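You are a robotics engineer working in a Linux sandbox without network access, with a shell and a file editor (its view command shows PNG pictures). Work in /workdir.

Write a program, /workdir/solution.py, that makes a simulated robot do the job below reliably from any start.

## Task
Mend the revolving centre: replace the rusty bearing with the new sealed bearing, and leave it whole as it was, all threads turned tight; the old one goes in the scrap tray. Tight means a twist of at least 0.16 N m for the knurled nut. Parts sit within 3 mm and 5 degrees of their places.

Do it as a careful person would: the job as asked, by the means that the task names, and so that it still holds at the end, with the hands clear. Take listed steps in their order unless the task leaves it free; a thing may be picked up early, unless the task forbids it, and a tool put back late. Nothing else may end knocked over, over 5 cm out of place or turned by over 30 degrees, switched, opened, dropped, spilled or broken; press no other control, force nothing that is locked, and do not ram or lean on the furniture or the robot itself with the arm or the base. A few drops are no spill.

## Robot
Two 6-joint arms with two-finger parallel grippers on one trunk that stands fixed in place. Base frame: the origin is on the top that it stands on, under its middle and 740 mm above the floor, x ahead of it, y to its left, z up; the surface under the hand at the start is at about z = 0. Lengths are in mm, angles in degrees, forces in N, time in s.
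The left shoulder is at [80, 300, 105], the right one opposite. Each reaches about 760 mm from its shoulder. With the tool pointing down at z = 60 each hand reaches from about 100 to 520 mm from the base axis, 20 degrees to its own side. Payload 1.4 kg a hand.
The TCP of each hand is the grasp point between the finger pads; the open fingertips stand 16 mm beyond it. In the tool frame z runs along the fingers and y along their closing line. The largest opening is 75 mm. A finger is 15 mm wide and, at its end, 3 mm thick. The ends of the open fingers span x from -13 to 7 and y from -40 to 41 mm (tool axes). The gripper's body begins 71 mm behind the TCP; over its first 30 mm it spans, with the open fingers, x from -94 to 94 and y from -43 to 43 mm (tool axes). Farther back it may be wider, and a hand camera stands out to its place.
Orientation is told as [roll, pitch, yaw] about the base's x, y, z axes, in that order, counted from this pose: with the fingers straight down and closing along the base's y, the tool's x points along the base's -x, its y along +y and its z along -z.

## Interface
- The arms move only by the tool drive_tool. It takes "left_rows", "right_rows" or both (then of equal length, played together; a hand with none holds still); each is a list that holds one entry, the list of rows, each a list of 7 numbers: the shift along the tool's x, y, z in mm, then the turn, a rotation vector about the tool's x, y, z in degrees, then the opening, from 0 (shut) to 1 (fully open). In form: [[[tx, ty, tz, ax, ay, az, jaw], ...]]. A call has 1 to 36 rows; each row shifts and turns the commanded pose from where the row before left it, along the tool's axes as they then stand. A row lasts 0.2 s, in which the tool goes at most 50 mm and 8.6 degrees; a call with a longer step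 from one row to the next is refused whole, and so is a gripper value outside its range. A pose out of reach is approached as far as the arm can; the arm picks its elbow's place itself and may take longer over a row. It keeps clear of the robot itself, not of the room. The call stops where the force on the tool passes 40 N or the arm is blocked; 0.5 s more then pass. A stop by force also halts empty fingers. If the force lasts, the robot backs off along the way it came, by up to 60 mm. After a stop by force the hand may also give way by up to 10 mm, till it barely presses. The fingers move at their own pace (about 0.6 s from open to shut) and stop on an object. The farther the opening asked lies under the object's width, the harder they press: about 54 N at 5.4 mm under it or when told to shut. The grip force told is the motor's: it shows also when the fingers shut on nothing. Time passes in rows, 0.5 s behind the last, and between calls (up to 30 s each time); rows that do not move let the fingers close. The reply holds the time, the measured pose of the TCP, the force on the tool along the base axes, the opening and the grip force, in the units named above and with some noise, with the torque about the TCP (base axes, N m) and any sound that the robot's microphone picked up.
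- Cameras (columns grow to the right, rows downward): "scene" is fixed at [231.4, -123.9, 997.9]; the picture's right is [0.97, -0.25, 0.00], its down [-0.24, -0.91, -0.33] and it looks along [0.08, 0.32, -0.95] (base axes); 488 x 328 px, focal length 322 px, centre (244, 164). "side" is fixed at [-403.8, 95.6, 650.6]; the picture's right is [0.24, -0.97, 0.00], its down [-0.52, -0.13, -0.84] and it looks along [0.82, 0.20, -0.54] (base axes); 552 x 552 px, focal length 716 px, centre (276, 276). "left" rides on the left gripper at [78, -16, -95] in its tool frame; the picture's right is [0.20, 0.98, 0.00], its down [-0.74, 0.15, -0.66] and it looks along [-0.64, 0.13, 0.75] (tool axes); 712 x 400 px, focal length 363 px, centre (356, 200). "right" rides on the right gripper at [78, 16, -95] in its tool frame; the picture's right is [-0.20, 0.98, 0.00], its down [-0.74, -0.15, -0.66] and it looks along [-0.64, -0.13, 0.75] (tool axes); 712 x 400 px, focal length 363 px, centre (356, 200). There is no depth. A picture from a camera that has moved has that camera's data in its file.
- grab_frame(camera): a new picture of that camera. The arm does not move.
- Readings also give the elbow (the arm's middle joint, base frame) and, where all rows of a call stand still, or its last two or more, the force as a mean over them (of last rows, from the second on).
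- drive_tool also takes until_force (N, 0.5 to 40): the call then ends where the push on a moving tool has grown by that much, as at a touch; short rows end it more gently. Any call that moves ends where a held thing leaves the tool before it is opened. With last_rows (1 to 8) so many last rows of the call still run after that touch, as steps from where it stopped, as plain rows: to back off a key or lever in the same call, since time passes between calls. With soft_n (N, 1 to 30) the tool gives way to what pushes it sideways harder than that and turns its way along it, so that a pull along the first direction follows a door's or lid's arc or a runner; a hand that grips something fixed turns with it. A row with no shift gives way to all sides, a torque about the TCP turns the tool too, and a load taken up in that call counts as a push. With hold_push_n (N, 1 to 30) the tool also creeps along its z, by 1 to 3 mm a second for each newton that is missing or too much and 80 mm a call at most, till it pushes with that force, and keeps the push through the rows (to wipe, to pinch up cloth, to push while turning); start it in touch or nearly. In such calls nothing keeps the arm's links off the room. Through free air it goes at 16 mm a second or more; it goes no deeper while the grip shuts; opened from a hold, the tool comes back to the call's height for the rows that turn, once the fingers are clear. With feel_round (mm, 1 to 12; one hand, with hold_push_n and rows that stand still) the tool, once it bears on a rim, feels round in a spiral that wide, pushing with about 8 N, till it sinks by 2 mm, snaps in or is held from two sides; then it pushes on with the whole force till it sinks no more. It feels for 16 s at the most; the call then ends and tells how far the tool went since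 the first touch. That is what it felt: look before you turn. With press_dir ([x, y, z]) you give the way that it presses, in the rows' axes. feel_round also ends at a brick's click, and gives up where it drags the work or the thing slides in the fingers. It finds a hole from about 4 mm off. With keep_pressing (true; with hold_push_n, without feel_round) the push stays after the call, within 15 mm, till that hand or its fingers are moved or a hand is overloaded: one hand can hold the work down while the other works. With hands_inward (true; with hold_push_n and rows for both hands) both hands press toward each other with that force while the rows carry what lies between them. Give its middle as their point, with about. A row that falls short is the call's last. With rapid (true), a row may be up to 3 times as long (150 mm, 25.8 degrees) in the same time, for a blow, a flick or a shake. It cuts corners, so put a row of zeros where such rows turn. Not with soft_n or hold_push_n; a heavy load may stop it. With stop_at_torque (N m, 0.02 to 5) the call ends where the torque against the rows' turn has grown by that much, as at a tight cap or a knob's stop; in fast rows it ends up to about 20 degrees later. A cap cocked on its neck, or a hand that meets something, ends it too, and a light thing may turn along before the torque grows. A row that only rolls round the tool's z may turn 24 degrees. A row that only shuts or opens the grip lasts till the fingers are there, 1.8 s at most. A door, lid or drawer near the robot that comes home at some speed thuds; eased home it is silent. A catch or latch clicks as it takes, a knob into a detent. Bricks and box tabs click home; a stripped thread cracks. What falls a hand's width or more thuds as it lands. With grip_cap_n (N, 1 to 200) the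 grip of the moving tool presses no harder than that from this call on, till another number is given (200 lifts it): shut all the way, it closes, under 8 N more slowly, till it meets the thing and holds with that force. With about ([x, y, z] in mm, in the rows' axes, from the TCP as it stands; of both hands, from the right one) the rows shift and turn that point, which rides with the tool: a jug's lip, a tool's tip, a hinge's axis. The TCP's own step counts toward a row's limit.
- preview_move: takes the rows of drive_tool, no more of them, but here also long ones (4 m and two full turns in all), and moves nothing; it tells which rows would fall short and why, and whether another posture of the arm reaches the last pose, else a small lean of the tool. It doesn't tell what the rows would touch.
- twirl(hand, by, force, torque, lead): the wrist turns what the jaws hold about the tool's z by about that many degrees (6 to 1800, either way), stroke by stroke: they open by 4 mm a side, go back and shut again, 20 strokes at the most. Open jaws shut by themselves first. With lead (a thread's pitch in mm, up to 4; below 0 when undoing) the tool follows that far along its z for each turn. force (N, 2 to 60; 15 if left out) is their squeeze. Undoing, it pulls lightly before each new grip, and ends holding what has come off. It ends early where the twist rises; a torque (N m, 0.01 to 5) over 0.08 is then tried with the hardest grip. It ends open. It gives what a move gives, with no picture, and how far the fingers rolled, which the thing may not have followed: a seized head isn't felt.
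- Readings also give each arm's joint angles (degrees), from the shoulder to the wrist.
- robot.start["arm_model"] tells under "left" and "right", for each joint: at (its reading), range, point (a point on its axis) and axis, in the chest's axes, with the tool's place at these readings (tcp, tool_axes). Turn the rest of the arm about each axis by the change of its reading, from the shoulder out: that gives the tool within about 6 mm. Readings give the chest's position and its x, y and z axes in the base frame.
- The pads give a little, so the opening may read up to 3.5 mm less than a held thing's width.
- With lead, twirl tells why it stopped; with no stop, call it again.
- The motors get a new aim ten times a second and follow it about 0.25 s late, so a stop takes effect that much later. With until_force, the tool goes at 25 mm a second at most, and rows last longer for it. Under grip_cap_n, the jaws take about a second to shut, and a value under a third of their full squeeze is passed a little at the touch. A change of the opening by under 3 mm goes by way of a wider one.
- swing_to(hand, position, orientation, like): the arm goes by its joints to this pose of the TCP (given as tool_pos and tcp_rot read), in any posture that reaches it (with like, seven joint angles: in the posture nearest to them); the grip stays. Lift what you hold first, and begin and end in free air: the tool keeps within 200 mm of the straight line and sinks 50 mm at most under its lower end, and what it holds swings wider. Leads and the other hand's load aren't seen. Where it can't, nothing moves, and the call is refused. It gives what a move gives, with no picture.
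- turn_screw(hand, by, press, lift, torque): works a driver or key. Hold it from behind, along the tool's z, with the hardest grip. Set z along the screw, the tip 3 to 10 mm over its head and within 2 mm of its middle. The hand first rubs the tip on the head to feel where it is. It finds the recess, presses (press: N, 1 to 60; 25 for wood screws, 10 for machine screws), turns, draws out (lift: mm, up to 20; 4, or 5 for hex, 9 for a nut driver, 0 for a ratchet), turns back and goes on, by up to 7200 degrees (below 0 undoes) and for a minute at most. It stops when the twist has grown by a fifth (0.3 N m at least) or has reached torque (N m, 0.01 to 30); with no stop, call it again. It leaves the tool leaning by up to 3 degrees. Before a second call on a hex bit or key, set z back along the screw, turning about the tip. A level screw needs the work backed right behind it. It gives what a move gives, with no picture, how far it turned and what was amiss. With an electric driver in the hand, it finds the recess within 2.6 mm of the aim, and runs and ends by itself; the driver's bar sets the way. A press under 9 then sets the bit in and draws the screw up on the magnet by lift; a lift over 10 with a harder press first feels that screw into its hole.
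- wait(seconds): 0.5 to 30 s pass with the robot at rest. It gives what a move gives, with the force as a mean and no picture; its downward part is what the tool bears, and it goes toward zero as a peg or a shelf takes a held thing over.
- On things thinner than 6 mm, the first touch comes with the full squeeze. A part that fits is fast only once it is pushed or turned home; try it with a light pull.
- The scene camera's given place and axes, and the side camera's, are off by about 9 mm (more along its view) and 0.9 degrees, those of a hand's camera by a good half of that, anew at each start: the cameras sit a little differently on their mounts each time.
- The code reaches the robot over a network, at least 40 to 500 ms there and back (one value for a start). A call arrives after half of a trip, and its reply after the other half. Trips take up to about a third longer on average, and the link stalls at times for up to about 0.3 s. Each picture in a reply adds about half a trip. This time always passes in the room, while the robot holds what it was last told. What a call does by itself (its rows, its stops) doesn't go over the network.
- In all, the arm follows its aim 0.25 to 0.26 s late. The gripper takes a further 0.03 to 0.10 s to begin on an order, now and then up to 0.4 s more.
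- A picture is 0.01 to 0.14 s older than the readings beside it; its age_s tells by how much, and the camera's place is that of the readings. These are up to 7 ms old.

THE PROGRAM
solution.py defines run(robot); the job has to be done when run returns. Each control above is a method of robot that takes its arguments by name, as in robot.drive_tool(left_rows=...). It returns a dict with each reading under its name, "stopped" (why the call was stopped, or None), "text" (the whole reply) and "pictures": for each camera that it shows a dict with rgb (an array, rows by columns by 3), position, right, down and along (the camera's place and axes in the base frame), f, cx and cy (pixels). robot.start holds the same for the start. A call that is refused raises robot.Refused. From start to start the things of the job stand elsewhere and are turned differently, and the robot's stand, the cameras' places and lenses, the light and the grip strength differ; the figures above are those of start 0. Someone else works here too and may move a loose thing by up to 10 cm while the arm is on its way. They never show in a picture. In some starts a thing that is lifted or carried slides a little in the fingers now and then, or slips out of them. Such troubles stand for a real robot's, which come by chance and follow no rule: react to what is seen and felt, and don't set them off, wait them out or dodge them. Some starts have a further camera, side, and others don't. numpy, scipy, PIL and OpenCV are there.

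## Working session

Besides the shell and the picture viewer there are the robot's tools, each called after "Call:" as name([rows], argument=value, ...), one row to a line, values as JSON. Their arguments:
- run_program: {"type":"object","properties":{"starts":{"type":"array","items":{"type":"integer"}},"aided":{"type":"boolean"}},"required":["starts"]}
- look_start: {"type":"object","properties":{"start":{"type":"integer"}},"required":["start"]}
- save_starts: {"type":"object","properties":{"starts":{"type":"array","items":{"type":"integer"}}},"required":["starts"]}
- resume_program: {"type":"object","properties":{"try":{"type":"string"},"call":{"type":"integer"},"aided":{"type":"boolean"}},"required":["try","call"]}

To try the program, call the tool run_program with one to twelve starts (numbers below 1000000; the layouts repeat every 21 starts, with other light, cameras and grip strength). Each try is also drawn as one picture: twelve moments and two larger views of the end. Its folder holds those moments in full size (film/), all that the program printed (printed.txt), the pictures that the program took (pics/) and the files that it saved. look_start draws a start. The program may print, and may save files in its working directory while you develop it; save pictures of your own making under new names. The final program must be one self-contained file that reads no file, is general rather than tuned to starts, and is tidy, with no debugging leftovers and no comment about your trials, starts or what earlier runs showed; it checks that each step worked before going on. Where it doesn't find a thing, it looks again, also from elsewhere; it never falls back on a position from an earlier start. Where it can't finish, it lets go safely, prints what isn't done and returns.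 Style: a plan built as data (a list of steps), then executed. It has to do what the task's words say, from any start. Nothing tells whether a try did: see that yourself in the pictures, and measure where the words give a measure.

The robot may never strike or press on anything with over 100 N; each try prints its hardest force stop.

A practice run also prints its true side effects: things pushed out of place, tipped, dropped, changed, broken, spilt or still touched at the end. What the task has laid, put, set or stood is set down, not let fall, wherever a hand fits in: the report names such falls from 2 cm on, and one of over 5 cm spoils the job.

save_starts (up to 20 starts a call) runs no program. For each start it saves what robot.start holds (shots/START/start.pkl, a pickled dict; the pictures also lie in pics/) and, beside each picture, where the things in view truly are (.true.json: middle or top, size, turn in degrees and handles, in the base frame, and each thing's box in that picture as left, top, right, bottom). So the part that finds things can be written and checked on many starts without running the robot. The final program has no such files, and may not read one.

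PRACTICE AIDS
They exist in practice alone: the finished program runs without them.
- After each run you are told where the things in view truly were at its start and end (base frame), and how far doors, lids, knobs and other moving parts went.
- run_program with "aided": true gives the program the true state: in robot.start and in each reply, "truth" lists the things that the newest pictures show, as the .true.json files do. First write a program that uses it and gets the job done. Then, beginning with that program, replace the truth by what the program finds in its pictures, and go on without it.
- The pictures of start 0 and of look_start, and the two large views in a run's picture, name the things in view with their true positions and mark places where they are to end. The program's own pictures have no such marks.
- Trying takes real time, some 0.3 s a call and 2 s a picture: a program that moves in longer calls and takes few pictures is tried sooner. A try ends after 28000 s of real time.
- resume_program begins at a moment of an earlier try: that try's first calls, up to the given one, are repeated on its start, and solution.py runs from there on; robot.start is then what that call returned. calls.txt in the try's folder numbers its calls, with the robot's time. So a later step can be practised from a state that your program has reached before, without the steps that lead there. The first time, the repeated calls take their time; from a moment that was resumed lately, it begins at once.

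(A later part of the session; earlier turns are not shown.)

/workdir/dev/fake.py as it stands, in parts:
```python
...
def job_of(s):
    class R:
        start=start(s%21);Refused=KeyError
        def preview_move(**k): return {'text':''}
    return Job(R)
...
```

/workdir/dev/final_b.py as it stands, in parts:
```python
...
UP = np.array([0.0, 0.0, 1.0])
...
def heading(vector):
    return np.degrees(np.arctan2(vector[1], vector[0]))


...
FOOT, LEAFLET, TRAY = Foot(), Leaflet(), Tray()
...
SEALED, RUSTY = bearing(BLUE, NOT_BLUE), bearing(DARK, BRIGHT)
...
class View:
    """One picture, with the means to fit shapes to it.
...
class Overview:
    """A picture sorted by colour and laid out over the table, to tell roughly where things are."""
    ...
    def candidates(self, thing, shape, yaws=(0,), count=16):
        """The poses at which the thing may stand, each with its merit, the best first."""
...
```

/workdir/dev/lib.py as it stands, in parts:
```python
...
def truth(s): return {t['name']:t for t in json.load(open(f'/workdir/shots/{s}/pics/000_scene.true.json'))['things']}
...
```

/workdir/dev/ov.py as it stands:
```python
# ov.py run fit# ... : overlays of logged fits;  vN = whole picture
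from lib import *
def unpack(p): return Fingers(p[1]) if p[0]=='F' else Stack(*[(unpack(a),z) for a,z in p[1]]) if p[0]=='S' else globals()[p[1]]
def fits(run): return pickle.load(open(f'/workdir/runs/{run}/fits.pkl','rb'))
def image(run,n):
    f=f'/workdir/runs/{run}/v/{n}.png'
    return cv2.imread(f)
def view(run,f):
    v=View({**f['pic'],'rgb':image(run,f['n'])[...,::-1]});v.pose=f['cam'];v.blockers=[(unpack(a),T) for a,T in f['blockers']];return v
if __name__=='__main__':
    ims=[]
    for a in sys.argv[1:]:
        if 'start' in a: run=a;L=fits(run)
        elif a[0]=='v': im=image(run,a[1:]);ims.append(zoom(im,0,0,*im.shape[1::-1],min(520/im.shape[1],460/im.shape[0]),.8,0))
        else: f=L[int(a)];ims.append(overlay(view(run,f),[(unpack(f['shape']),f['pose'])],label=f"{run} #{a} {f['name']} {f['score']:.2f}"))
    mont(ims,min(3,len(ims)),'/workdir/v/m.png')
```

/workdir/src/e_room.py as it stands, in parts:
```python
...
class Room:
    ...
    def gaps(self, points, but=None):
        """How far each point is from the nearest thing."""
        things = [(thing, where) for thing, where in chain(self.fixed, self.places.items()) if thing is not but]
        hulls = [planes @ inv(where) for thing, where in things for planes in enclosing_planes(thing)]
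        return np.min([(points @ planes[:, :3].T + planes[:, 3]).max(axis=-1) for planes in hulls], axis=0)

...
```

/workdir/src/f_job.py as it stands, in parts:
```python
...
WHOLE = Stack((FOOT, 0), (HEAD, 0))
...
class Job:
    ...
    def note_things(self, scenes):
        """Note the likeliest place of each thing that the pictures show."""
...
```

```bash
cd /workdir && cat src/a_geometry.py src/b_shapes.py
```

```text
"""Replace the rusty bearing of the revolving centre with the sealed one.

Lengths are in mm and angles in degrees. A pose is a 4 x 4 matrix. Things are
found by fitting the edges of their known shapes to the pictures.
"""
from contextlib import suppress
from functools import cache
from itertools import chain, product

import cv2
import numpy as np
from numpy.linalg import inv, norm
from scipy.spatial import ConvexHull
from scipy.spatial.transform import Rotation

# ---------------------------------------------------------------- geometry

UP = np.array([0.0, 0.0, 1.0])
FINGERS_DOWN = np.diag([-1.0, 1.0, -1.0])


def turn(vector):
    """The rotation matrix of a rotation vector."""
    return cv2.Rodrigues(np.radians(np.array(vector, float)))[0]


def turn_vector(axes):
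    return Rotation.from_matrix(axes).as_rotvec(degrees=True)


def pose(position=(0, 0, 0), axes=np.eye(3)):
    result = np.eye(4)
    result[:3, :3], result[:3, 3] = axes, position
    return result


def standing(x, y, z=0.0, yaw=0.0):
    return pose((x, y, z), turn((0, 0, yaw)))


def shifted(start, shift):
    return pose(shift) @ start


def carry(by, points):
    return np.asarray(points, float) @ by[:3, :3].T + by[:3, 3]


def heading(vector):
    return np.degrees(np.arctan2(vector[1], vector[0]))


def toward(yaw):
    return turn(yaw * UP)[:, 0]


def wrapped(angle):
    return (angle + 180) % 360 - 180


def apart(one, other):
    """The level distance between two poses."""
    return norm(one[:2, 3] - other[:2, 3])


def ramp(values, none, full):
    return np.clip((values - none) / (full - none), 0, 1)


def tilt(where):
    """The angle between the pose's z axis and that of its frame."""
    return np.degrees(np.arctan2(norm(where[:2, 2]), where[2, 2]))


# ------------------------------------------------------------------ shapes
# A shape lists its edges as rows of point, tangent and tone. Seen from the eye
# an edge runs anticlockwise round its inner side; the tone tells how that side
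# differs from the outer one. Its hulls are sets of points that together enclose it.

ANY, DARK, BRIGHT, BLUE, NOT_BLUE = range(5)
TONES = np.array([[0, 0, 0], [-0.3, -0.75, -0.6], [0.58, 0.58, 0.58], [-0.8, -0.4, 1.0], [0.8, 0.4, -1.0]])


def corners(x, y, height):
    """The corners of a box that stands round the origin."""
    return np.array(list(product((-x, x), (-y, y), (0, height))))


def line(a, b, count, tone=ANY):
    a, b = np.array(a, float), np.array(b, float)
    share = (np.arange(count)[:, None] + 0.5) / count
    return np.c_[a + share * (b - a), np.tile([*(b - a) / norm(b - a), tone], (count, 1))]


def circle(radius, z, tone=ANY, x=0.0):
    count = int(8 + 2.2 * radius)
    angle = np.arange(count) * 2 * np.pi / count
    cos, sin, one = np.cos(angle), np.sin(angle), np.ones(count)
    return np.c_[x + radius * cos, radius * sin, z * one, -sin, cos, 0 * one, tone * one]


def box_outline(middle, half, radius, eye, tone, spacing=3.5):
    """The outline of a box whose edges are rounded by the radius."""
    half = np.array(half, float) - radius
    edges = []
    for along, one, other in ((0, 1, 2), (1, 2, 0), (2, 0, 1)):
        axis = np.eye(3)[along]
        for signs in ((1, 1), (1, -1), (-1, 1), (-1, -1)):
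            corner = np.zeros(3)
            corner[[one, other]] = signs
            centre = middle + corner * half
            sight = (eye - centre) * (1 - axis)
            if sight[one] * signs[0] * sight[other] * signs[1] >= 0:
                continue
            out = np.zeros(3)
            out[[one, other]] = np.abs(sight[[other, one]]) * signs / norm(sight)
            way = axis * half * np.sign(sight[one] * out[other] - sight[other] * out[one])
            centre = centre + radius * out
            edges.append(line(centre - way, centre + way, int(2 * half[along] / spacing) + 1, tone))
    return edges


class Round:
    """A turned part about its z axis, from the (z, radius) corners of its outside and bore.

    Its flank is a tilt at which it may be laid on the table when it can't be stood up.
    """

    def __init__(self, outside, bore=((0, 0),), rims=(), rims_below=(), flank=0):
        self.outside, self.bore, self.flank = np.array(outside, float), np.array(bore, float), flank
        self.height, self.radius = self.outside.max(axis=0)
        self.middle = self.height / 2 * UP
        self.rims = [circle(*rim) for rim in rims]
        self.rims_below = [circle(*rim) * (1, 1, 1, -1, -1, -1, 1) for rim in rims_below]
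        self.hulls = [[turn(yaw * UP) @ (radius, 0, z) for z, radius in outside for yaw in range(0, 360, 30)]]

    def lowest(self, where):
        """The height of its lowest point at that pose."""
        return where[2, 3] + (self.outside @ (where[2, 2], -norm(where[:2, 2]))).min()

    def tumbled(self, where, rotation):
        """Its pose after a rotation about its middle, resting as low as before."""
        turned = where @ pose(self.middle, turn(rotation)) @ pose(-self.middle)
        return shifted(turned, (self.lowest(where) - self.lowest(turned)) * UP)

    def holds(self, points, margin=0.0):
        radius, z = np.hypot(points[..., 0], points[..., 1]), points[..., 2]
        return ((z > self.outside[0, 0] - margin) & (z < self.height + margin)
                & (radius < np.interp(z, *self.outside.T) + margin)
                & (radius >= np.interp(z, *self.bore.T) - margin))

    def edges(self, eye):
        edges = self.rims + (self.rims_below if eye[2] < 0 else [])
        for (z0, r0), (z1, r1) in zip(self.outside, self.outside[1:]):
            if z1 - z0 < 5:
                continue
            cos = (r0 + (r1 - r0) * (eye[2] - z0) / (z1 - z0)) / (norm(eye[:2]) + 1e-9)
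            if abs(cos) < 0.95:
                for side in (1, -1):
                    angle = np.arctan2(eye[1], eye[0]) + side * np.arccos(cos)
                    out = np.array([np.cos(angle), np.sin(angle), 0])
                    ends = [r0 * out + z0 * UP, r1 * out + z1 * UP][::side]
                    edges.append(line(*ends, int((z1 - z0) / 3)))
        return np.vstack(edges)


class Foot:
    """The centre's block, with a bolted lug at each end."""
    BLOCK, ROUNDING = np.array([39.63, 34.62, 15.55]), 2.8
    LUGS = np.array([62.2, 11.8, 3.8])
    BOLT_X, BOLT_RADIUS, BOLT_TOP = 52.33, 4.62, 10.2
    hulls = [corners(40, 35, 31), corners(62, 12, 10)]

    def holds(self, points, margin=0.0):
        beyond = np.abs(points - self.BLOCK[2] * UP) - (self.BLOCK - self.ROUNDING)
        return ((norm(np.maximum(beyond, 0), axis=-1) < self.ROUNDING + margin)
                | (np.abs(points - self.LUGS[2] * UP) < self.LUGS + margin).all(axis=-1))

    def edges(self, eye):
        return np.vstack(
            box_outline(self.BLOCK[2] * UP, self.BLOCK, self.ROUNDING, eye, DARK)
            + box_outline(self.LUGS[2] * UP, self.LUGS, 0.3, eye, DARK, 2.5)
            + [circle(self.BOLT_RADIUS, self.BOLT_TOP, BRIGHT, x) for x in (self.BOLT_X, -self.BOLT_X)])


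class Stack:
    """Shapes on one axis, each at its height."""

    def __init__(self, *layers):
        self.layers = layers

    def holds(self, points, margin=0.0):
        return np.any([shape.holds(points - z * UP, margin) for shape, z in self.layers], axis=0)

    def edges(self, eye):
        return np.vstack([shape.edges(eye - z * UP) + z * np.eye(7)[2] for shape, z in self.layers])


class Fingers:
    """Both fingers at an opening, in the tool frame."""
    FRONT, TIP, HEEL, SLOPE, FLARE = 6.5, 16.1, -5.4, 0.82, 0.5
    THICKNESS = np.array([(-50.0, 23.9), (-10.8, 7.55), (16.1, 2.76)])

    def __init__(self, opening):
        self.half = opening / 2

    def back(self, z):
        return self.HEEL - self.SLOPE * (self.TIP - z)

    def holds(self, points, margin=0.0):
        x, y, z = points[..., 0], np.abs(points[..., 1]) - self.half, points[..., 2]
        return ((z < self.TIP + margin) & (x < self.FRONT + margin) & (x > self.back(z) - margin)
                & (y > -margin) & (y < np.interp(z, *self.THICKNESS.T) + margin))

    def outline(self, side):
        points = [(self.FRONT, self.half + thickness, z) for z, thickness in self.THICKNESS]
        points += [(self.FRONT, self.half, self.TIP), (self.HEEL, self.half, self.TIP),
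                   (self.back(-25), self.half + self.FLARE, -25)]
        return (np.array(points) * (1, side, 1))[::side]

    def edges(self, eye):
        return np.vstack([line(a, b, int(2 + 3 * np.sqrt(norm(b - a))), DARK) for side in (1, -1)
                          for a, b in zip(self.outline(side), self.outline(side)[1:])])


class Leaflet:
    """The leaflet's sloping sheet."""
    SHEET = [(210, 37, 265), (-210, 37, 265), (-210, -96, 2), (210, -96, 2)]
    SIDES = np.vstack([line(a, b, 36, BRIGHT) for a, b in zip(SHEET, SHEET[1:] + SHEET[:1])])
    hulls = [np.vstack([SHEET, corners(210, 96, 2)])]

    def holds(self, points, margin=0.0):
        return np.zeros(points.shape[:-1], bool)

    def edges(self, eye):
        return self.SIDES


class Tray:
    """The scrap tray's four walls."""
    HALF, FLOOR = np.array([75, 55]), 4.0
    hulls = ([corners(3, 55, 30) + (x, 0, 0) for x in (-72, 72)]
             + [corners(75, 3, 30) + (0, y, 0) for y in (-52, 52)])


def bearing(seal_tone, race_tone):
    top, bottom = ([(17.8, z, seal_tone), (13.47, z, race_tone), (10.43, z)] for z in (16, 0))
    return Round([(0, 21), (16, 21)], [(0, 10.43)], [(21, 16), (21, 0)] + top, bottom)


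FOOT, LEAFLET, TRAY = Foot(), Leaflet(), Tray()
SPINDLE = Round([(30, 15.7), (50.3, 15.7), (52, 13), (58, 13), (58.01, 10), (72, 10), (74, 8), (74.01, 6),
                 (99, 6), (100, 4), (109.5, 4), (111, 2.9)], rims=[(15.7, 50.3, BRIGHT), (2.9, 111)])
NUT = Round([(0, 8.5), (5.69, 8.5), (5.7, 12.8), (16, 12.8)], [(0, 4.25)],
            [(12.8, 16), (12.8, 5.7), (4.25, 16), (8.5, 0.3)], [(4.25, 0)])
CONE = Round([(0, 27.5), (21.8, 27.5), (40, 14.47)], [(15, 21.4), (15.01, 6.42)],
             [(27.5, 0), (27.5, 21.8), (14.47, 40), (6.42, 40)], [(21.4, 0), (6.42, 15)], flank=125.6)
SEALED, RUSTY = bearing(BLUE, NOT_BLUE), bearing(DARK, BRIGHT)
```

```bash
cd /workdir && cat src/c_vision.py src/c_wmap.py
```

```text
# ------------------------------------------------------------------ vision

class Fit:
    """A shape fitted to a picture: its pose in the camera's frame and how well it fits."""

    def __init__(self, guess, placed, information, matched, seen):
        self.guess, self.pose, self.information = guess, placed, information
        self.score = matched / (seen + 10)


class View:
    """One picture, with the means to fit shapes to it.

    A fit varies a guess whose entries are standard normal beforehand; the
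    function `place` turns the guess into the shape's pose in the camera's frame.
    """
    DIRECTIONS = 16
    RAY_STEPS = np.r_[0.8, 1.5:40:1.5, 40:150:3]

    def __init__(self, picture):
        self.rgb = np.asarray(picture["rgb"], np.float32)
        self.size = np.array(self.rgb.shape[1::-1])
        self.focal, self.centre = picture["f"], np.array([picture["cx"], picture["cy"]]) - 0.5
        axes = np.column_stack([picture["right"], picture["down"], picture["along"]])
        self.pose = pose(picture["position"], Rotation.from_matrix(axes).as_matrix())
        level = np.median(self.rgb[: len(self.rgb) // 2, :, 1]) + 4
        image = cv2.GaussianBlur(110 * np.sqrt((self.rgb + 4) / level), (0, 0), 0.7)
        self.slopes = [cv2.Scharr(image, -1, *order, scale=1 / 32) for order in ((1, 0), (0, 1))]
        self.blockers = []
        self.responses = {}

    def pixels(self, points):
        """The pixels of points given in the camera's frame."""
        return self.focal * points[..., :2] / np.maximum(points[..., 2:], 1) + self.centre

    def project(self, points):
        return self.pixels(carry(inv(self.pose), points))

    def on_level(self, pixels, z):
        """Where the rays through the pixels meet the height z."""
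        flat = (np.asarray(pixels, float) - self.centre) / self.focal
        rays = flat @ self.pose[:3, :2].T + self.pose[:3, 2]
        return self.pose[:3, 3] + rays * (z - self.pose[2, 3]) / np.minimum(rays[..., 2:], -1e-3)

    def within(self, pixels, border=2):
        return ((pixels >= border) & (pixels <= self.size - 1 - border)).all(axis=-1)

    def visible(self, shape, placed, blockers=()):
        """The shape's edges that neither it nor a blocker hides, thinned out where they crowd."""
        eye = inv(placed)[:3, 3]
        edges = shape.edges(eye)
        rays = eye - edges[:, :3]
        rays /= norm(rays, axis=1, keepdims=True)
        path = edges[:, None, :3] + rays[:, None] * self.RAY_STEPS[:, None]
        hidden = shape.holds(path, -0.05)
        for blocker, where in blockers:
            hidden |= blocker.holds(carry(inv(where) @ placed, path), 1.0)
        shown = ~hidden.any(axis=1)
        crowding = (rays[shown] @ rays[shown].T > np.cos(1.5 / norm(eye))).sum(axis=1)
        return edges[shown][np.arange(len(crowding)) % crowding == 0]

    def blocked(self):
        """Which pixels show a blocker."""
        columns, rows = np.meshgrid(*(np.arange(2, size, 5) for size in self.size))
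        rays = np.dstack([(np.dstack([columns, rows]) - self.centre) / self.focal, np.ones(rows.shape)])
        points = rays[:, :, None] * np.arange(40, 170, 3)[:, None]
        mask = np.zeros(rows.shape, np.uint8)
        for blocker, where in self.blockers:
            mask |= blocker.holds(carry(inv(where), points), 3.0).any(axis=-1)
        return cv2.resize(mask, self.rgb.shape[1::-1]) > 0

    def redness(self, part, where):
        """The logarithm of red over blue on a part at that pose."""
        pixels = self.project(carry(where, circle(0.7 * part.radius, 0.7 * part.height)[:, :3]))
        columns, rows = pixels.clip(0, self.size - 1).astype(int).T
        return np.median(np.log(self.rgb[rows, columns] + 8) @ (1, 0, -1))

    def drawn(self, edges, placed):
        """The pixels of the edges and their inward normals."""
        pixels = self.pixels(carry(placed, edges[:, :3]))
        along = self.pixels(carry(placed, edges[:, :3] + 0.1 * edges[:, 3:6])) - pixels
        return pixels, along[:, ::-1] * (1, -1) / (norm(along, axis=1, keepdims=True) + 1e-9)

    @staticmethod
    def strength(across, along, tones):
        """How much the colour slopes across and along an edge speak for it."""
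        plain = norm(across, axis=-1) - norm(along, axis=-1)
        toned = (across * tones).sum(axis=-1) - np.abs((along * tones).sum(axis=-1))
        return np.maximum(np.where(tones.any(axis=-1), toned, plain), 0)

    def nearest_edges(self, pixels, normals, tones, reach):
        """The offset of the picture's edge along each normal, and its strength."""
        steps = np.arange(-reach - 0.5, reach + 0.6, 0.5)
        where = (pixels[:, None] + normals[:, None] * steps[:, None]).astype(np.float32)
        dx, dy = (cv2.remap(slope, where, None, cv2.INTER_CUBIC) for slope in self.slopes)
        nx, ny, tones = normals[:, :1, None], normals[:, 1:, None], TONES[tones.astype(int), None]
        across = dx * nx + dy * ny
        profile = self.strength(across, 0 * across, tones)
        before, here, after = profile[:, :-2], profile[:, 1:-1], profile[:, 2:]
        strength = self.strength(across, dx * ny - dy * nx, tones)[:, 1:-1]
        strength = strength * ((here >= before) & (here > after))
        offsets = steps[1:-1] + 0.25 * (before - after) / np.minimum(before - 2 * here + after, -1e-6)
        merit = strength / (strength + 4) * np.exp(-(steps[1:-1] / reach) ** 2)
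        best = np.arange(len(pixels)), merit.argmax(axis=1)
        return np.clip(offsets[best], -reach, reach), strength[best]

    def response(self, tone, direction):
        """A padded map of how well each pixel suits an edge of that tone and direction."""
        if (tone, direction) not in self.responses:
            angle = 2 * np.pi * direction / self.DIRECTIONS
            cos, sin, (dx, dy) = float(np.cos(angle)), float(np.sin(angle)), self.slopes
            strength = self.strength(dx * cos + dy * sin, dx * sin - dy * cos, np.float32(TONES[tone]))
            response = cv2.GaussianBlur(strength / (strength + 3), (0, 0), 1.0)
            self.responses[tone, direction] = response
        return self.responses[tone, direction]

    def slide(self, edges, placed, reach):
        """The best shift of the drawn edges within reach pixels, and its merit."""
        pixels, normals = self.drawn(edges, placed)
        directions = np.round(heading(normals.T) / 360 * self.DIRECTIONS).astype(int) % self.DIRECTIONS
        total = np.zeros((2 * reach + 1, 2 * reach + 1), np.float32)
        corners = np.round(pixels).astype(int) - reach
        lows, highs = np.maximum(corners, 0), np.minimum(corners + len(total), self.size)
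        for (x, y), (x0, y0), (x1, y1), tone, direction in zip(
                corners.tolist(), lows.tolist(), highs.tolist(), edges[:, 6], directions):
            if x1 > x0 and y1 > y0:
                total[y0 - y:y1 - y, x0 - x:x1 - x] += self.response(int(tone), direction)[y0:y1, x0:x1]
        _, merit, _, best = cv2.minMaxLoc(total)
        return np.array(best) - reach, merit / max(len(edges), 1)

    def motion(self, points, place, guess):
        """How the points' pixels change with each entry of the guess."""
        here = self.pixels(carry(place(guess), points))
        return np.stack([(self.pixels(carry(place(guess + step), points)) - here) / 1e-3
                         for step in 1e-3 * np.eye(len(guess))], axis=-1)

    def refine(self, shape, place, guess, reaches=(5, 4, 3, 2, 2, 1.5, 1.5)):
        """Pull the shape's edges onto the picture's."""
        unit = np.eye(len(guess))
        for reach in reaches:
            edges = self.visible(shape, place(guess), self.blockers)
            edges = edges[self.within(self.drawn(edges, place(guess))[0])]
            if len(edges) < 12:
                return Fit(guess, place(guess), 0 * unit, 0, 0)
            pixels, normals = self.drawn(edges, place(guess))
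            offsets, strength = self.nearest_edges(pixels, normals, edges[:, 6], reach)
            slope = np.einsum("ni,nik->nk", normals, self.motion(edges[:, :3], place, guess))
            trust, step = strength ** 2 / (strength ** 2 + 9), np.zeros(len(guess))
            for scale in (reach, reach / 2, reach / 3, reach / 4):
                weights = 2 * trust / (1 + ((offsets - slope @ step) / scale) ** 2)
                information = slope.T @ (weights[:, None] * slope)
                step = np.linalg.solve(information + unit, slope.T @ (weights * offsets) - guess)
            guess = guess + step
        matched = (np.abs(offsets - slope @ step) < 0.8) & (strength > 1.2)
        return Fit(guess, place(guess), information, matched.sum(), len(edges))

    def find(self, shape, place, guesses, reach, kept=4):
        """Slide the shape over the picture from each guess, and refine the most promising."""
        trials = []
        for guess in guesses:
            edges = self.visible(shape, place(guess))
            shift, merit = self.slide(edges, place(guess), reach)
            trials.append((merit, guess, edges[::3, :3], shift))
        fits = [self.refine(shape, place, guesses[0])]
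        for _, guess, points, shift in sorted(trials, key=lambda trial: -trial[0])[:kept]:
            goal = self.pixels(carry(place(guess), points)) + shift
            for _ in range(3):
                slope = self.motion(points, place, guess).reshape(-1, len(guess)) / 4
                miss = (goal - self.pixels(carry(place(guess), points))).ravel() / 4
                guess = guess + np.linalg.solve(slope.T @ slope + np.eye(len(guess)), slope.T @ miss - guess)
            fits.append(self.refine(shape, place, guess))
        return max(fits, key=lambda fit: fit.score - 0.003 * fit.guess @ fit.guess)


def scattered(count, spread):
    """Guesses to search from: the expected one, then others with that spread."""
    guesses = np.random.default_rng(0).normal(size=(count, len(spread))) * spread
    guesses[0] = 0
    return guesses


def tumbles(where, slants):
    """Rotations about a pose's x and y that give it each of these tilts, toward all sides."""
    rotations = []
    for slant, yaw in product(slants, range(0, 360, 15)):
        step = where[:3, :3].T @ turn(yaw * UP) @ turn((0, slant, 0))
        rotations.append(tilt(step) * toward(heading(step[:, 2]) + 90)[:2])
    return np.unique(np.round(rotations), axis=0)


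class Overview:
    """A picture sorted by colour and laid out over the table, to tell roughly where things are."""
    CELL = 3.0
    GRID = np.stack(np.meshgrid(np.arange(-60, 800, CELL), np.arange(-780, 780, CELL), indexing="ij"), axis=-1)
    # The height at which each thing shows, its inner and outer radius, where table follows, and its colours.
    LOOKS = {FOOT: (35, 0, 36, 68, "dark"), SEALED: (16, 12, 20, 27, "steel"), RUSTY: (12, 10, 19, 29, "rust"),
             NUT: (12, 0, 11, 20, "thing", "glossy"), CONE: (26, 0, 23, 38, "thing", "glossy")}

    def __init__(self, view):
        self.view = view
        red, green, blue = np.moveaxis(np.log(cv2.GaussianBlur(view.rgb, (0, 0), 0.6) + 8), -1, 0)
        teal, bluish, light = green - red, blue - green, (red + green + blue) / 3
        bare = (teal > 0.6 * np.percentile(teal, 90)) & (np.abs(bluish) < 0.35)
        if not bare.any():
            bare = ~bare
        teal_share = teal / max(np.median(teal[bare]), 0.1)
        bluish, light = bluish - np.median(bluish[bare]), light - np.median(light[bare])
        orange, seal = ramp(teal, -0.3, -0.5), ramp(bluish, 0.1, 0.25) * ramp(light, -0.5, -0.2)
        table = ramp(teal_share, 0.35, 0.65) * (1 - seal) * ramp(light, -1.1, -0.7)
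        other, shade = (1 - table) * (1 - orange), ramp(light, -0.15, -0.4)
        self.colours = {"table": table, "thing": 1 - table, "orange": orange, "rust": ramp(teal, -0.05, -0.25),
                        "dark": np.maximum(other * ramp(light, 0.5, 0.2), shade),
                        "glossy": np.maximum(1 - table, shade),
                        "steel": other * ramp(light, -0.6, -0.25), "bright": other * ramp(light, -0.1, 0.25)}
        blocked = view.blocked()
        for colour in self.colours.values():
            colour[blocked] = 0

    def at(self, colour, points):
        """How much of that colour shows at the points; one half outside the picture."""
        pixels = self.view.project(points).astype(np.float32)
        return cv2.remap(self.colours[colour], pixels, None, cv2.INTER_LINEAR, borderValue=0.5)

    def layer(self, colour, z):
        points = np.dstack([self.GRID, np.full(self.GRID.shape[:2], z)])
        return self.at(colour, points), self.view.within(self.view.project(points), 0)

    def ring_mean(self, layer, inner, outer):
        span = np.arange(-int(outer / self.CELL), int(outer / self.CELL) + 1) * self.CELL
        radius = np.hypot(span[:, None], span)
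        ring = np.float32((radius >= inner) & (radius <= outer))
        return cv2.filter2D(layer, -1, ring / ring.sum())

    def spots(self, thing, count):
        """The places whose colours suit the thing best, each with its merit."""
        z, inner, outer, clear, *colours = self.LOOKS[thing]
        table, shown = self.layer("table", z)
        merit = shown * np.max([self.ring_mean(own, inner, outer) * self.ring_mean(table * (1 - own), clear, clear + 10)
                                for own, _ in (self.layer(colour, z) for colour in colours)], axis=0)
        for _ in range(count):
            best = np.unravel_index(merit.argmax(), merit.shape)
            if merit[best] > 0.2:
                yield float(merit[best]), self.GRID[best]
            merit[norm(self.GRID - self.GRID[best], axis=-1) < 1.3 * clear] = 0

    def on_table(self, fit):
        """The fitted pose, moved along the line of sight onto the table."""
        where = self.view.pose @ fit.pose
        return pose(self.view.on_level(self.view.project(where[:3, 3]), 0), where[:3, :3])

    def candidates(self, thing, shape, yaws=(0,), count=16):
        """The poses at which the thing may stand, each with its merit, the best first."""
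        found, guesses = [], np.outer(yaws, (0, 0, 0, 1 / 180))
        for merit, spot in self.spots(thing, count):
            def place(guess):
                return inv(self.view.pose) @ standing(*(*spot, 0, 0) + guess * (30, 30, 8, 180))

            reach = 0.7 * self.LOOKS[thing][3] * self.view.focal / max(place(guesses[0])[2, 3], 150)
            fit = self.view.find(shape, place, guesses, int(reach), kept=2)
            found.append((max(fit.score, merit - 0.5) * merit ** 0.5, self.on_table(fit)))
        return sorted(found, key=lambda candidate: -candidate[0])

    def bare(self, where):
        """Whether nothing but table shows round the place."""
        things, shown = self.layer("thing", 8)
        return (things * shown)[norm(self.GRID - where[:2, 3], axis=-1) < 48].mean() < 0.04

    def tray(self):
        """The likeliest pose of the tray, with its merit."""
        (orange, _), (table, _) = self.layer("orange", 15), self.layer("table", 15)
        span = np.arange(-36, 37) * self.CELL
        cells = np.stack(np.meshgrid(span, span, indexing="ij"), axis=-1)
        trials = []
        for yaw in range(0, 180, 6):
            inside = ramp((np.abs(cells @ turn((0, 0, yaw))[:2, :2]) - TRAY.HALF).max(axis=-1), 14, -6)
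            _, merit, _, (column, row) = cv2.minMaxLoc(cv2.filter2D(orange - table, -1, inside / inside.sum()))
            trials.append((merit, *self.GRID[row, column], 0, yaw))
        merit, *best = max(trials)
        return merit, standing(*best)

    def leaflet(self):
        """The likeliest pose of the leaflet, whose sheet faces the robot, with its merit."""
        cells = self.GRID[::7, ::7].reshape(-1, 2)
        rim = LEAFLET.SIDES[::2, :3]
        middle = rim.mean(axis=0)
        trials = []
        for yaw in range(-180, 1, 6):
            inner, outer = (np.c_[cells, np.zeros(len(cells))][:, None]
                            + carry(standing(0, 0, 0, yaw), middle + scale * (rim - middle)) for scale in (0.9, 1.12))
            merit = (self.at("bright", inner) * (1 + self.at("table", outer) - self.at("bright", outer))
                     - self.at("table", inner)).mean(axis=1)
            trials.append((merit.max(), *cells[merit.argmax()], yaw))
        _, x, y, yaw = max(trials)
        fit = self.view.find(
            LEAFLET, lambda guess: inv(self.view.pose) @ standing(*(x, y, 0, yaw) + guess * (20, 20, 15, 4)),
            scattered(30, (0, 0, 1, 1)), 12)
        return fit.score, self.on_table(fit)
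```

```bash
cd /workdir && cat mk.sh; ls dev; cat dev/fake.py dev/lib.py; ls runs | tail -15; ls runs/040_start169 runs/040_start169/pics; cat runs/040_start169/printed.txt; cat runs/040_start169/calls.txt | cut -c1-200 | head -60
```

```text
#!/bin/bash
# mk.sh [extra dev files]: dev build with logging hooks; mk.sh final: clean build
cd /workdir
if [ "$1" = final ]; then cat src/*.py > solution.py; else cat src/*.py "$@" dev/hooks.py > solution.py; fi
python3 -m py_compile solution.py
common.py
d1.py
d10.py
d11.py
d12.py
d13.py
d14.py
d15.py
d16.py
d17.py
d18.py
d19.py
d2.py
d20.py
d21.py
d3.py
d30.py
d31.py
d32.py
d33.py
d34.py
d35.py
d36.py
d4.py
d5.py
d6.py
d7.py
d8.py
d9.py
dims.py
e1.py
e10.py
e11.py
e12.py
e13.py
e14.py
e15.py
e2.py
e3.py
e4.py
e5.py
e6.py
e7.py
e8.py
e9.py
ed.py
fake.py
final_a.py
final_b.py
hooks.py
ins.py
kin.py
l.sh
layout.py
lib.py
margins.py
model.py
moves.py
odd.py
ov.py
p.py
pull.py
slides.py
sub.py
sum.sh
tz.py
tz2.py
from ov import *
def job_of(s):
    class R:
        start=start(s%21);Refused=KeyError
        def preview_move(**k): return {'text':''}
    return Job(R)
def job_at(run,i):
    f=fits(run)[i];j=job_of(int(run.split('start')[1]));a=j.arm=j.arms[f['side']=='right'];a.mount=f['mount'];S=f['side']
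    a.reply={S+'_tool_pos':f['read'][:3,3],S+'_tcp_rot':Rotation.from_matrix(f['read'][:3,:3]@FINGERS_DOWN).as_euler('xyz',degrees=True),S+'_joint angles':f['joints']}
    return j,view(run,f),f
def show(T,p=None): return None if T is None else (carry(T,(p.height/2 if p else 0)*UP).round(1),round(tilt(T)))
import os;os.environ['OMP_NUM_THREADS']='1'
import sys,json,glob,pickle,time
sys.path[:0]=['/workdir']
for _f in sorted(glob.glob('/workdir/src/*.py')): exec(compile(open(_f).read(),_f,'exec'))
from zoom import zoom,mont
np.set_printoptions(precision=2,suppress=True,linewidth=200)
def pic(f):
    j=json.load(open(f[:-4]+'.json'));j['rgb']=cv2.imread(f)[...,::-1].copy();return j
def start(s): return pickle.load(open(f'/workdir/shots/{s}/start.pkl','rb'))
def truth(s): return {t['name']:t for t in json.load(open(f'/workdir/shots/{s}/pics/000_scene.true.json'))['things']}
def overlay(v,items,w=260,h=230,s=2.,label=None):
    pts=[]
    for shape,T in items:
        e=v.visible(shape,T,[b for b in v.blockers if b[0] is not shape]);uv,n=v.drawn(e,T);k=v.within(uv)
        if k.sum()==0: continue
        d,g=v.nearest_edges(uv[k],n[k],e[k,6],1.5);pts+=list(zip(uv[k],(abs(d)<.8)&(g>1.2)))
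    uv=np.array([p[0] for p in pts]) if pts else v.centre[None];c=(uv.min(0)+uv.max(0))/2;W,H=v.size;w=min(w,W);h=min(h,H)
    x0,y0=int(np.clip(c[0]-w/2,0,W-w)),int(np.clip(c[1]-h/2,0,H-h));a=zoom(v.rgb[...,::-1],x0,y0,x0+w,y0+h,s,grid=0)
    for q,ok in pts: cv2.circle(a,tuple(int(z*8) for z in (q-[x0,y0]+.5)*s-.5),6,(0,255,0) if ok else (0,0,255),-1,cv2.LINE_AA,3)
    if label: cv2.putText(a,str(label),(3,14),0,.45,(0,255,255),1,cv2.LINE_AA)
    return a
def bundle(obs,D,build,fixed=(),reaches=(3,3,2,2,1.5,1.5,1.5),sig=3):
    """obs: dicts with view, place, guess, key; build(D,key)->shape. Refines the sizes D with all poses."""
    names=[k for k in D if k not in fixed];D0=dict(D)
    for reach in reaches:
        H=np.eye(len(names))/sig**2;b=-np.array([D[k]-D0[k] for k in names])/sig**2;sc=[]
        for o in obs:
            v,place=o['view'],o['place'];shape=build(D,o.get('key'))
            f=v.refine(shape,place,o['guess'],(reach,reach));g=o['guess']=f.guess;T=f.pose;o['fit']=f;sc.append(f.score)
            eye=inv(T)[:3,3];all_=shape.edges(eye);e=v.visible(shape,T,v.blockers);e=e[v.within(v.drawn(e,T)[0])]
            uv,n=v.drawn(e,T);d,s=v.nearest_edges(uv,n,e[:,6],reach)
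            w=2*s**2/(s**2+9)/(1+(d/reach*3)**2)
            A=np.einsum('ni,nik->nk',n,v.motion(e[:,:3],place,g));B=[]
            from scipy.spatial import cKDTree
            for k in names:
                e2=build({**D,k:D[k]+1e-3},o.get('key')).edges(eye);dist,i=cKDTree(e2).query(e)
                B.append(((v.pixels(carry(T,e2[i,:3]))-uv)*n).sum(1)/1e-3*(dist<.1))
            B=np.array(B).T;K=inv(A.T@(w[:,None]*A)+np.eye(len(g)));C=B.T@(w[:,None]*A)
            H+=B.T@(w[:,None]*B)-C@K@C.T;b+=B.T@(w*d)-C@K@(A.T@(w*d)-g)
        for k,x in zip(names,np.linalg.solve(H,b)): D[k]+=x
    print('score',np.mean(sc).round(3),np.min(sc).round(3),' '.join(f'{k}={D[k]:.2f}({s:.2f})' for k,s in zip(names,np.sqrt(np.diag(inv(H))))))
039_start159
039_start160
039_start161
040_start162
040_start163
040_start164
040_start165
040_start166
040_start167
040_start168
040_start169
040_start170
040_start171
040_start172
040_start173
runs/040_start169:
calls.txt
film
film.png
pics
printed.txt
solution.py

runs/040_start169/pics:
000_left.json
000_left.png
000_right.json
000_right.png
000_scene.json
000_scene.png
000_side.json
000_side.png
009_scene.json
009_scene.png
015_scene.json
015_scene.png
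021_scene.json
021_scene.png
027_scene.json
027_scene.png
033_scene.json
033_scene.png
038_scene.json
038_scene.png
Setback in 'find the revolving centre': the place can't be looked at.
Setback in 'find the revolving centre': the place can't be looked at.
Setback in 'find the revolving centre': the place can't be looked at.
Setback in 'find the revolving centre': the place can't be looked at.
Setback in 'find the revolving centre': the place can't be looked at.
Setback in 'find the revolving centre': the place can't be looked at.
Done: let go safely.
Not done: find the revolving centre; unscrew the nut and lay it aside; lift the cone head off and lay it aside; put the rusty bearing in the scrap tray; fit the sealed bearing; put the cone head back; put the nut on its thread; turn the nut tight; check that the rusty bearing is still in the tray; take the hand away.
1 4.2 s drive_tool
2 5.3 s drive_tool
3 10.3 s drive_tool
4 11.8 s drive_tool
5 17.1 s drive_tool
6 17.5 s grab_frame
7 30.1 s drive_tool
8 62.0 s drive_tool
9 63.9 s drive_tool
10 64.3 s grab_frame
11 81.0 s drive_tool
12 112.9 s drive_tool
13 114.8 s drive_tool
14 115.2 s grab_frame
15 132.0 s drive_tool
16 163.9 s drive_tool
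17 165.9 s drive_tool
18 166.2 s grab_frame
19 183.9 s drive_tool
20 215.8 s drive_tool
21 217.7 s drive_tool
22 218.0 s grab_frame
23 228.3 s drive_tool
24 254.2 s drive_tool
25 256.1 s drive_tool
26 256.5 s grab_frame
27 267.8 s drive_tool
28 299.4 s drive_tool
```

```bash
cd /workdir && python3 -c "
import cv2,numpy as np
a=[cv2.resize(cv2.imread(f'runs/040_start169/pics/{n}_scene.png'),None,fx=1.8,fy=1.8,interpolation=cv2.INTER_CUBIC) for n in ('000','009')]
cv2.imwrite('v/m.png',np.hstack(a))
"; cat dev/ov.py dev/hooks.py dev/d34.py
```

```text
# ov.py run fit# ... : overlays of logged fits;  vN = whole picture
from lib import *
def unpack(p): return Fingers(p[1]) if p[0]=='F' else Stack(*[(unpack(a),z) for a,z in p[1]]) if p[0]=='S' else globals()[p[1]]
def fits(run): return pickle.load(open(f'/workdir/runs/{run}/fits.pkl','rb'))
def image(run,n):
    f=f'/workdir/runs/{run}/v/{n}.png'
    return cv2.imread(f)
def view(run,f):
    v=View({**f['pic'],'rgb':image(run,f['n'])[...,::-1]});v.pose=f['cam'];v.blockers=[(unpack(a),T) for a,T in f['blockers']];return v
if __name__=='__main__':
    ims=[]
    for a in sys.argv[1:]:
        if 'start' in a: run=a;L=fits(run)
        elif a[0]=='v': im=image(run,a[1:]);ims.append(zoom(im,0,0,*im.shape[1::-1],min(520/im.shape[1],460/im.shape[0]),.8,0))
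        else: f=L[int(a)];ims.append(overlay(view(run,f),[(unpack(f['shape']),f['pose'])],label=f"{run} #{a} {f['name']} {f['score']:.2f}"))
    mont(ims,min(3,len(ims)),'/workdir/v/m.png')

# ---- dev hooks
import pickle as _pk,os as _os,sys as _sys,time as _time
np.set_printoptions(precision=1,suppress=True,linewidth=200)
_LOG=[];_N=[0];_R=[None]
def _name(shape):
    if isinstance(shape,Stack): return '+'.join(_name(s) for s,_ in shape.layers)
    return next((k for k,v in globals().items() if v is shape),type(shape).__name__)
def _stack(skip=('follow','move','call','attempt','run','_find','_sight','<module>')):
    f=_sys._getframe(2);n=[]
    while f and f.f_code.co_name!='attempt':
        if f.f_code.co_name not in skip and f.f_code.co_name[0]!='_': n.append(f.f_code.co_name)
        f=f.f_back
    return n
_vi=View.__init__
def _init(s,p):
    _vi(s,p);_N[0]+=1;s.n=_N[0];s.pic=p;s.call=_R[0].n if _R[0] else 0
    _os.makedirs('v',exist_ok=True);cv2.imwrite(f'v/{s.n}.png',np.ascontiguousarray(s.pic['rgb'][...,::-1]))
View.__init__=_init
_vf=View.find
def _find(s,shape,place,*a,**k):
    f=_vf(s,shape,place,*a,**k);by=_stack()
    pack=lambda x:('F',x.half*2) if isinstance(x,Fingers) else ('S',[(pack(a),z) for a,z in x.layers]) if isinstance(x,Stack) else ('N',_name(x))
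    if 'candidates' in by: return f
    _LOG.append(dict(n=s.n,by=by,pic={k:v for k,v in s.pic.items() if k!='rgb'},cam=s.pose,name=_name(shape),shape=pack(shape),pose=f.pose,score=f.score,guess=f.guess,info=f.information,blockers=[(pack(a),T) for a,T in s.blockers],**getattr(s,'extra',{})))
    x=''
    if by[0]=='view': H=s.extra['mount']@f.pose;x=f'held {H[:3,3]} {turn_vector(H[:3,:3]@FINGERS_DOWN)}'
    if by[0]=='see': x=f'z {(s.pose@f.pose)[2,3]:.1f}'
    print(f'    fit#{len(_LOG)-1} v{s.n} {by[0]} {_name(shape)} {f.score:.2f} g',f.guess,x)
    return f
View.find=_find
_av=Arm.view
def _view(s,*a,**k):
    v=_av(s,*a,**k);v.extra=dict(read=s.read_pose,joints=s.joints,mount=s.mount,side=s.side,width=s.width);return v
Arm.view=_view
_as=Arm.sight
def _sight(s,*a,**k):
    T=_as(s,*a,**k);print('    sight',_show(T),'grasp at',(s.tool@GRASP)[:3,3],'lean',s.lean.expect(s.joints)[0]);return T
Arm.sight=_sight
def _show(r):
    if isinstance(r,np.ndarray) and r.shape==(4,4): return f'{r[:3,3]}@{heading(r[:3,0]):.0f}'+(f'/{tilt(r):.0f}' if r[2,2]<.99 else '')
    if isinstance(r,(list,tuple)): return '('+' '.join(_show(x) for x in r[:3])+')'
    return f'{r:.2f}' if isinstance(r,float) else str(r)
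def _trace(cls,name):
    g=getattr(cls,name)
    def _f(s,*a,**k):
        r=g(s,*a,**k);print('   ',name,f'v{s.view.n}' if cls is Overview else '',_name(a[0]) if a and name=='candidates' else '',_show(r));return r
    setattr(cls,name,_f)
for _c,_n in((Overview,'candidates'),(Overview,'tray'),(Overview,'leaflet'),(Overview,'bare'),(Room,'best_stance'),(Room,'free_spot'),(Job,'held_offset')):
    if hasattr(_c,_n): _trace(_c,_n)
class _Robot:
    def __init__(s,r): s.r=r;s.start=r.start;s.Refused=r.Refused;s.n=0;_R[0]=s;s.last={}
    def __getattr__(s,name):
        def call(**k):
            if _time.process_time()>globals().get('GUARD',700): raise RuntimeError('cpu guard')
            s.n+=1;r=getattr(s.r,name)(**k)
            if name in('grab_frame','preview_move'):
                for t in r.get('truth') or []:
                    if 'centre' in t and s.last.get(t['name'])!=(key:=(t['centre'],t['tilt'],t['yaw'])): s.last[t['name']]=key;print('      TRUE',t['name'],*key)
                return r
            h=k.get('hand','right' if 'right_rows' in k else 'left');rows=k.pop(h+'_rows',[[]])[0];k.pop('hand',0)
            extra={a:str(b)[:110] for a,b in r.items() if not a.startswith('stopped in') and a not in('text','t','truth','pictures','chest position','chest axes') and not a.startswith(('left_','right_')) and 'joints allow' not in a and b}
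            print(f'  c{s.n} t{r["t"]:.0f} {h[0]} {"<".join(_stack()[:2])} {len(rows)}',np.array(r[h+'_tool_pos']),np.array(r[h+'_tcp_rot']),'F',np.array(r[h+'_ft_force']),'Tz',r[h+'_wrist_torque'][2],'w',r[h+'_grip_width'],r[h+'_grasp_force'],extra or '')
            return r
        return call
_run=run
def run(robot):
    t=_time.process_time()
    try: _run(_Robot(robot))
    except Exception: print(__import__('traceback').format_exc())
    finally:
        _pk.dump(_LOG,open('fits.pkl','wb'));print('cpu',round(_time.process_time()-t),'views',_N[0]);print('\n'*2500)
from fake import *
j=job_of(12);t=truth(12);P=j.places;w=lambda n:standing(*t[n]['centre'][:2],0,t[n]['yaw'])
P[FOOT]=P[SPINDLE]=w('cone head');a=j.arm=j.arms[0]
T=over(a.around(80,200),TRAVEL,80)
a.reply={'left_tool_pos':T[:3,3],'left_tcp_rot':[0,0,80],'left_joint angles':a.kinematics.inverse(T)}
j.view=lambda:None
def tr(where,yaw):
    r=j.room.route(a,where,yaw);J=[a.kinematics.inverse(x) for x in a.way(r,25)]
    print('  vantage az %.0f r %.0f turned %.0f'%(a.azimuth(r[-1]),apart(r[-1],a.root),yaw-a.azimuth(r[-1])),'leeway %.0f'%min(map(a.kinematics.leeway,J)),'min r %.0f'%min(apart(x,a.root) for x in a.way(r,25)),end='')
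j.travel=tr;a.aim=T
for az in(-110,-86,-50,0,50,90):
  for r in(75,98):
    print(az,r,end='')
    try: j.look_at(a.around(az,r))
    except Setback as e: print(' ',e,end='')
    print(flush=True)
```

View /workdir/v/m.png

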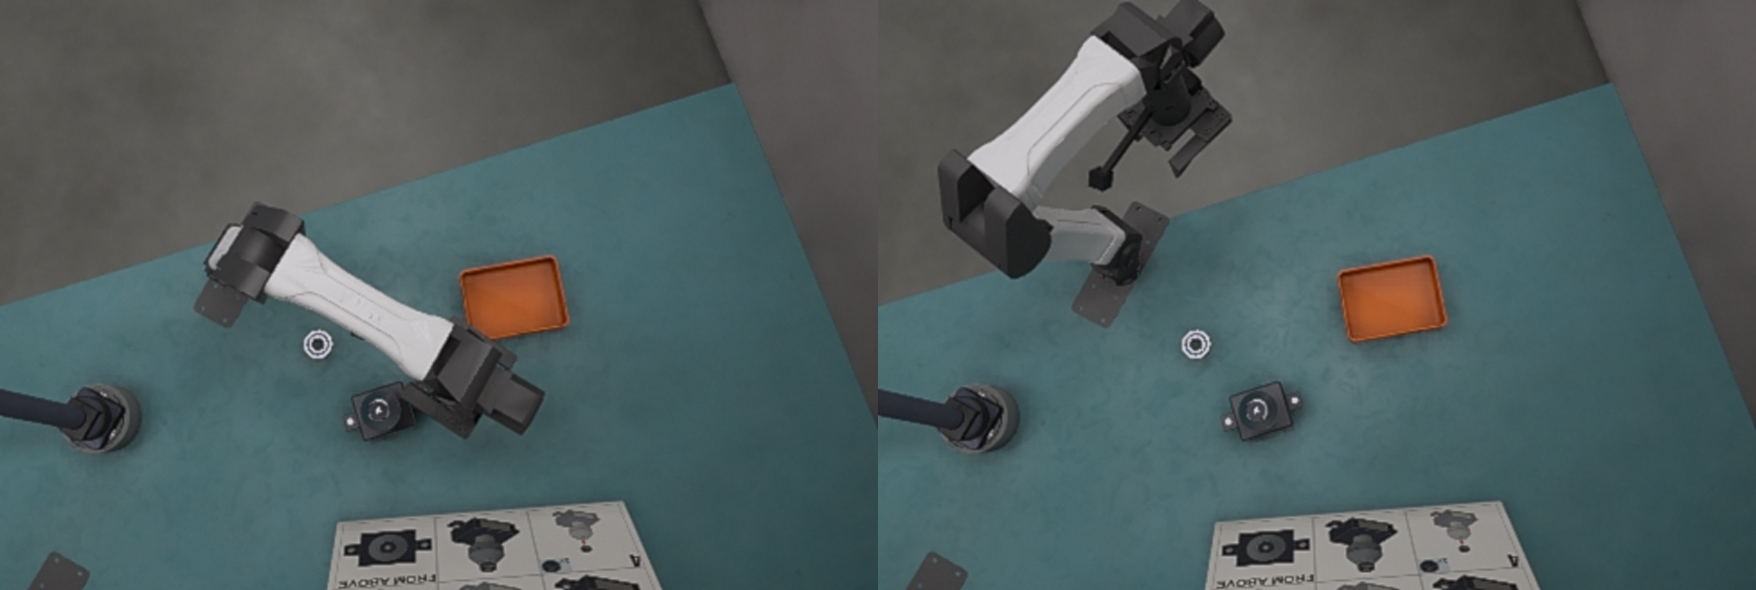

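```bash
cd /workdir/dev && cat > d40.py <<'E'
from fake import *
j=job_of(169)
sc=[Overview(View(pic(f'/workdir/runs/040_start169/pics/{n}_scene.png'))) for n in ('000','009')]
j.note_things(sc)
for k,v in j.places.items(): print(type(k).__name__,v[:3,3],heading(v[:3,0]))
for s in sc:
    print([(round(m,2),w[:3,3].round(),round(float(j.room.gaps(w[:3,3]+5*UP,SEALED)))) for m,w in s.candidates(FOOT, WHOLE, range(-90, 90, 15), 24)[:4]])
print({k:(v.get('centre'),v.get('yaw')) for k,v in truth(1).items()})
E
python3 d40.py
```

```text
Leaflet [617.39  52.9    0.  ] -148.62551912383285
Tray [471. 435.   0.] 36.0
Round [240.7  240.12   0.  ] -20.716764531494256
[(0.47, array([844., 756.,   0.]), 416), (np.float64(0.47), array([376., 198.,   0.]), 154), (0.41, array([17.,  0.,  0.]), -5), (np.float64(0.23), array([535., 298.,   0.]), 94)]
[(np.float64(0.69), array([376., 197.,   0.]), 153), (0.47, array([847., 754.,   0.]), 416), (0.4, array([17.,  0.,  0.]), -5), (np.float64(0.23), array([100., 290.,   0.]), 0)]
{'sealed bearing': ([229.0, 244.0, 8.0], 72.0), 'cone head': ([364.0, 202.0, 79.0], -135.0), 'knurled nut': ([364.0, 202.0, 108.0], -135.0), 'scrap': (None, -143.0), 'scrap tray': ([460.0, 441.0, 15.0], -143.0), 'leaflet': ([609.0, 56.0, 133.0], -148.0)}
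```

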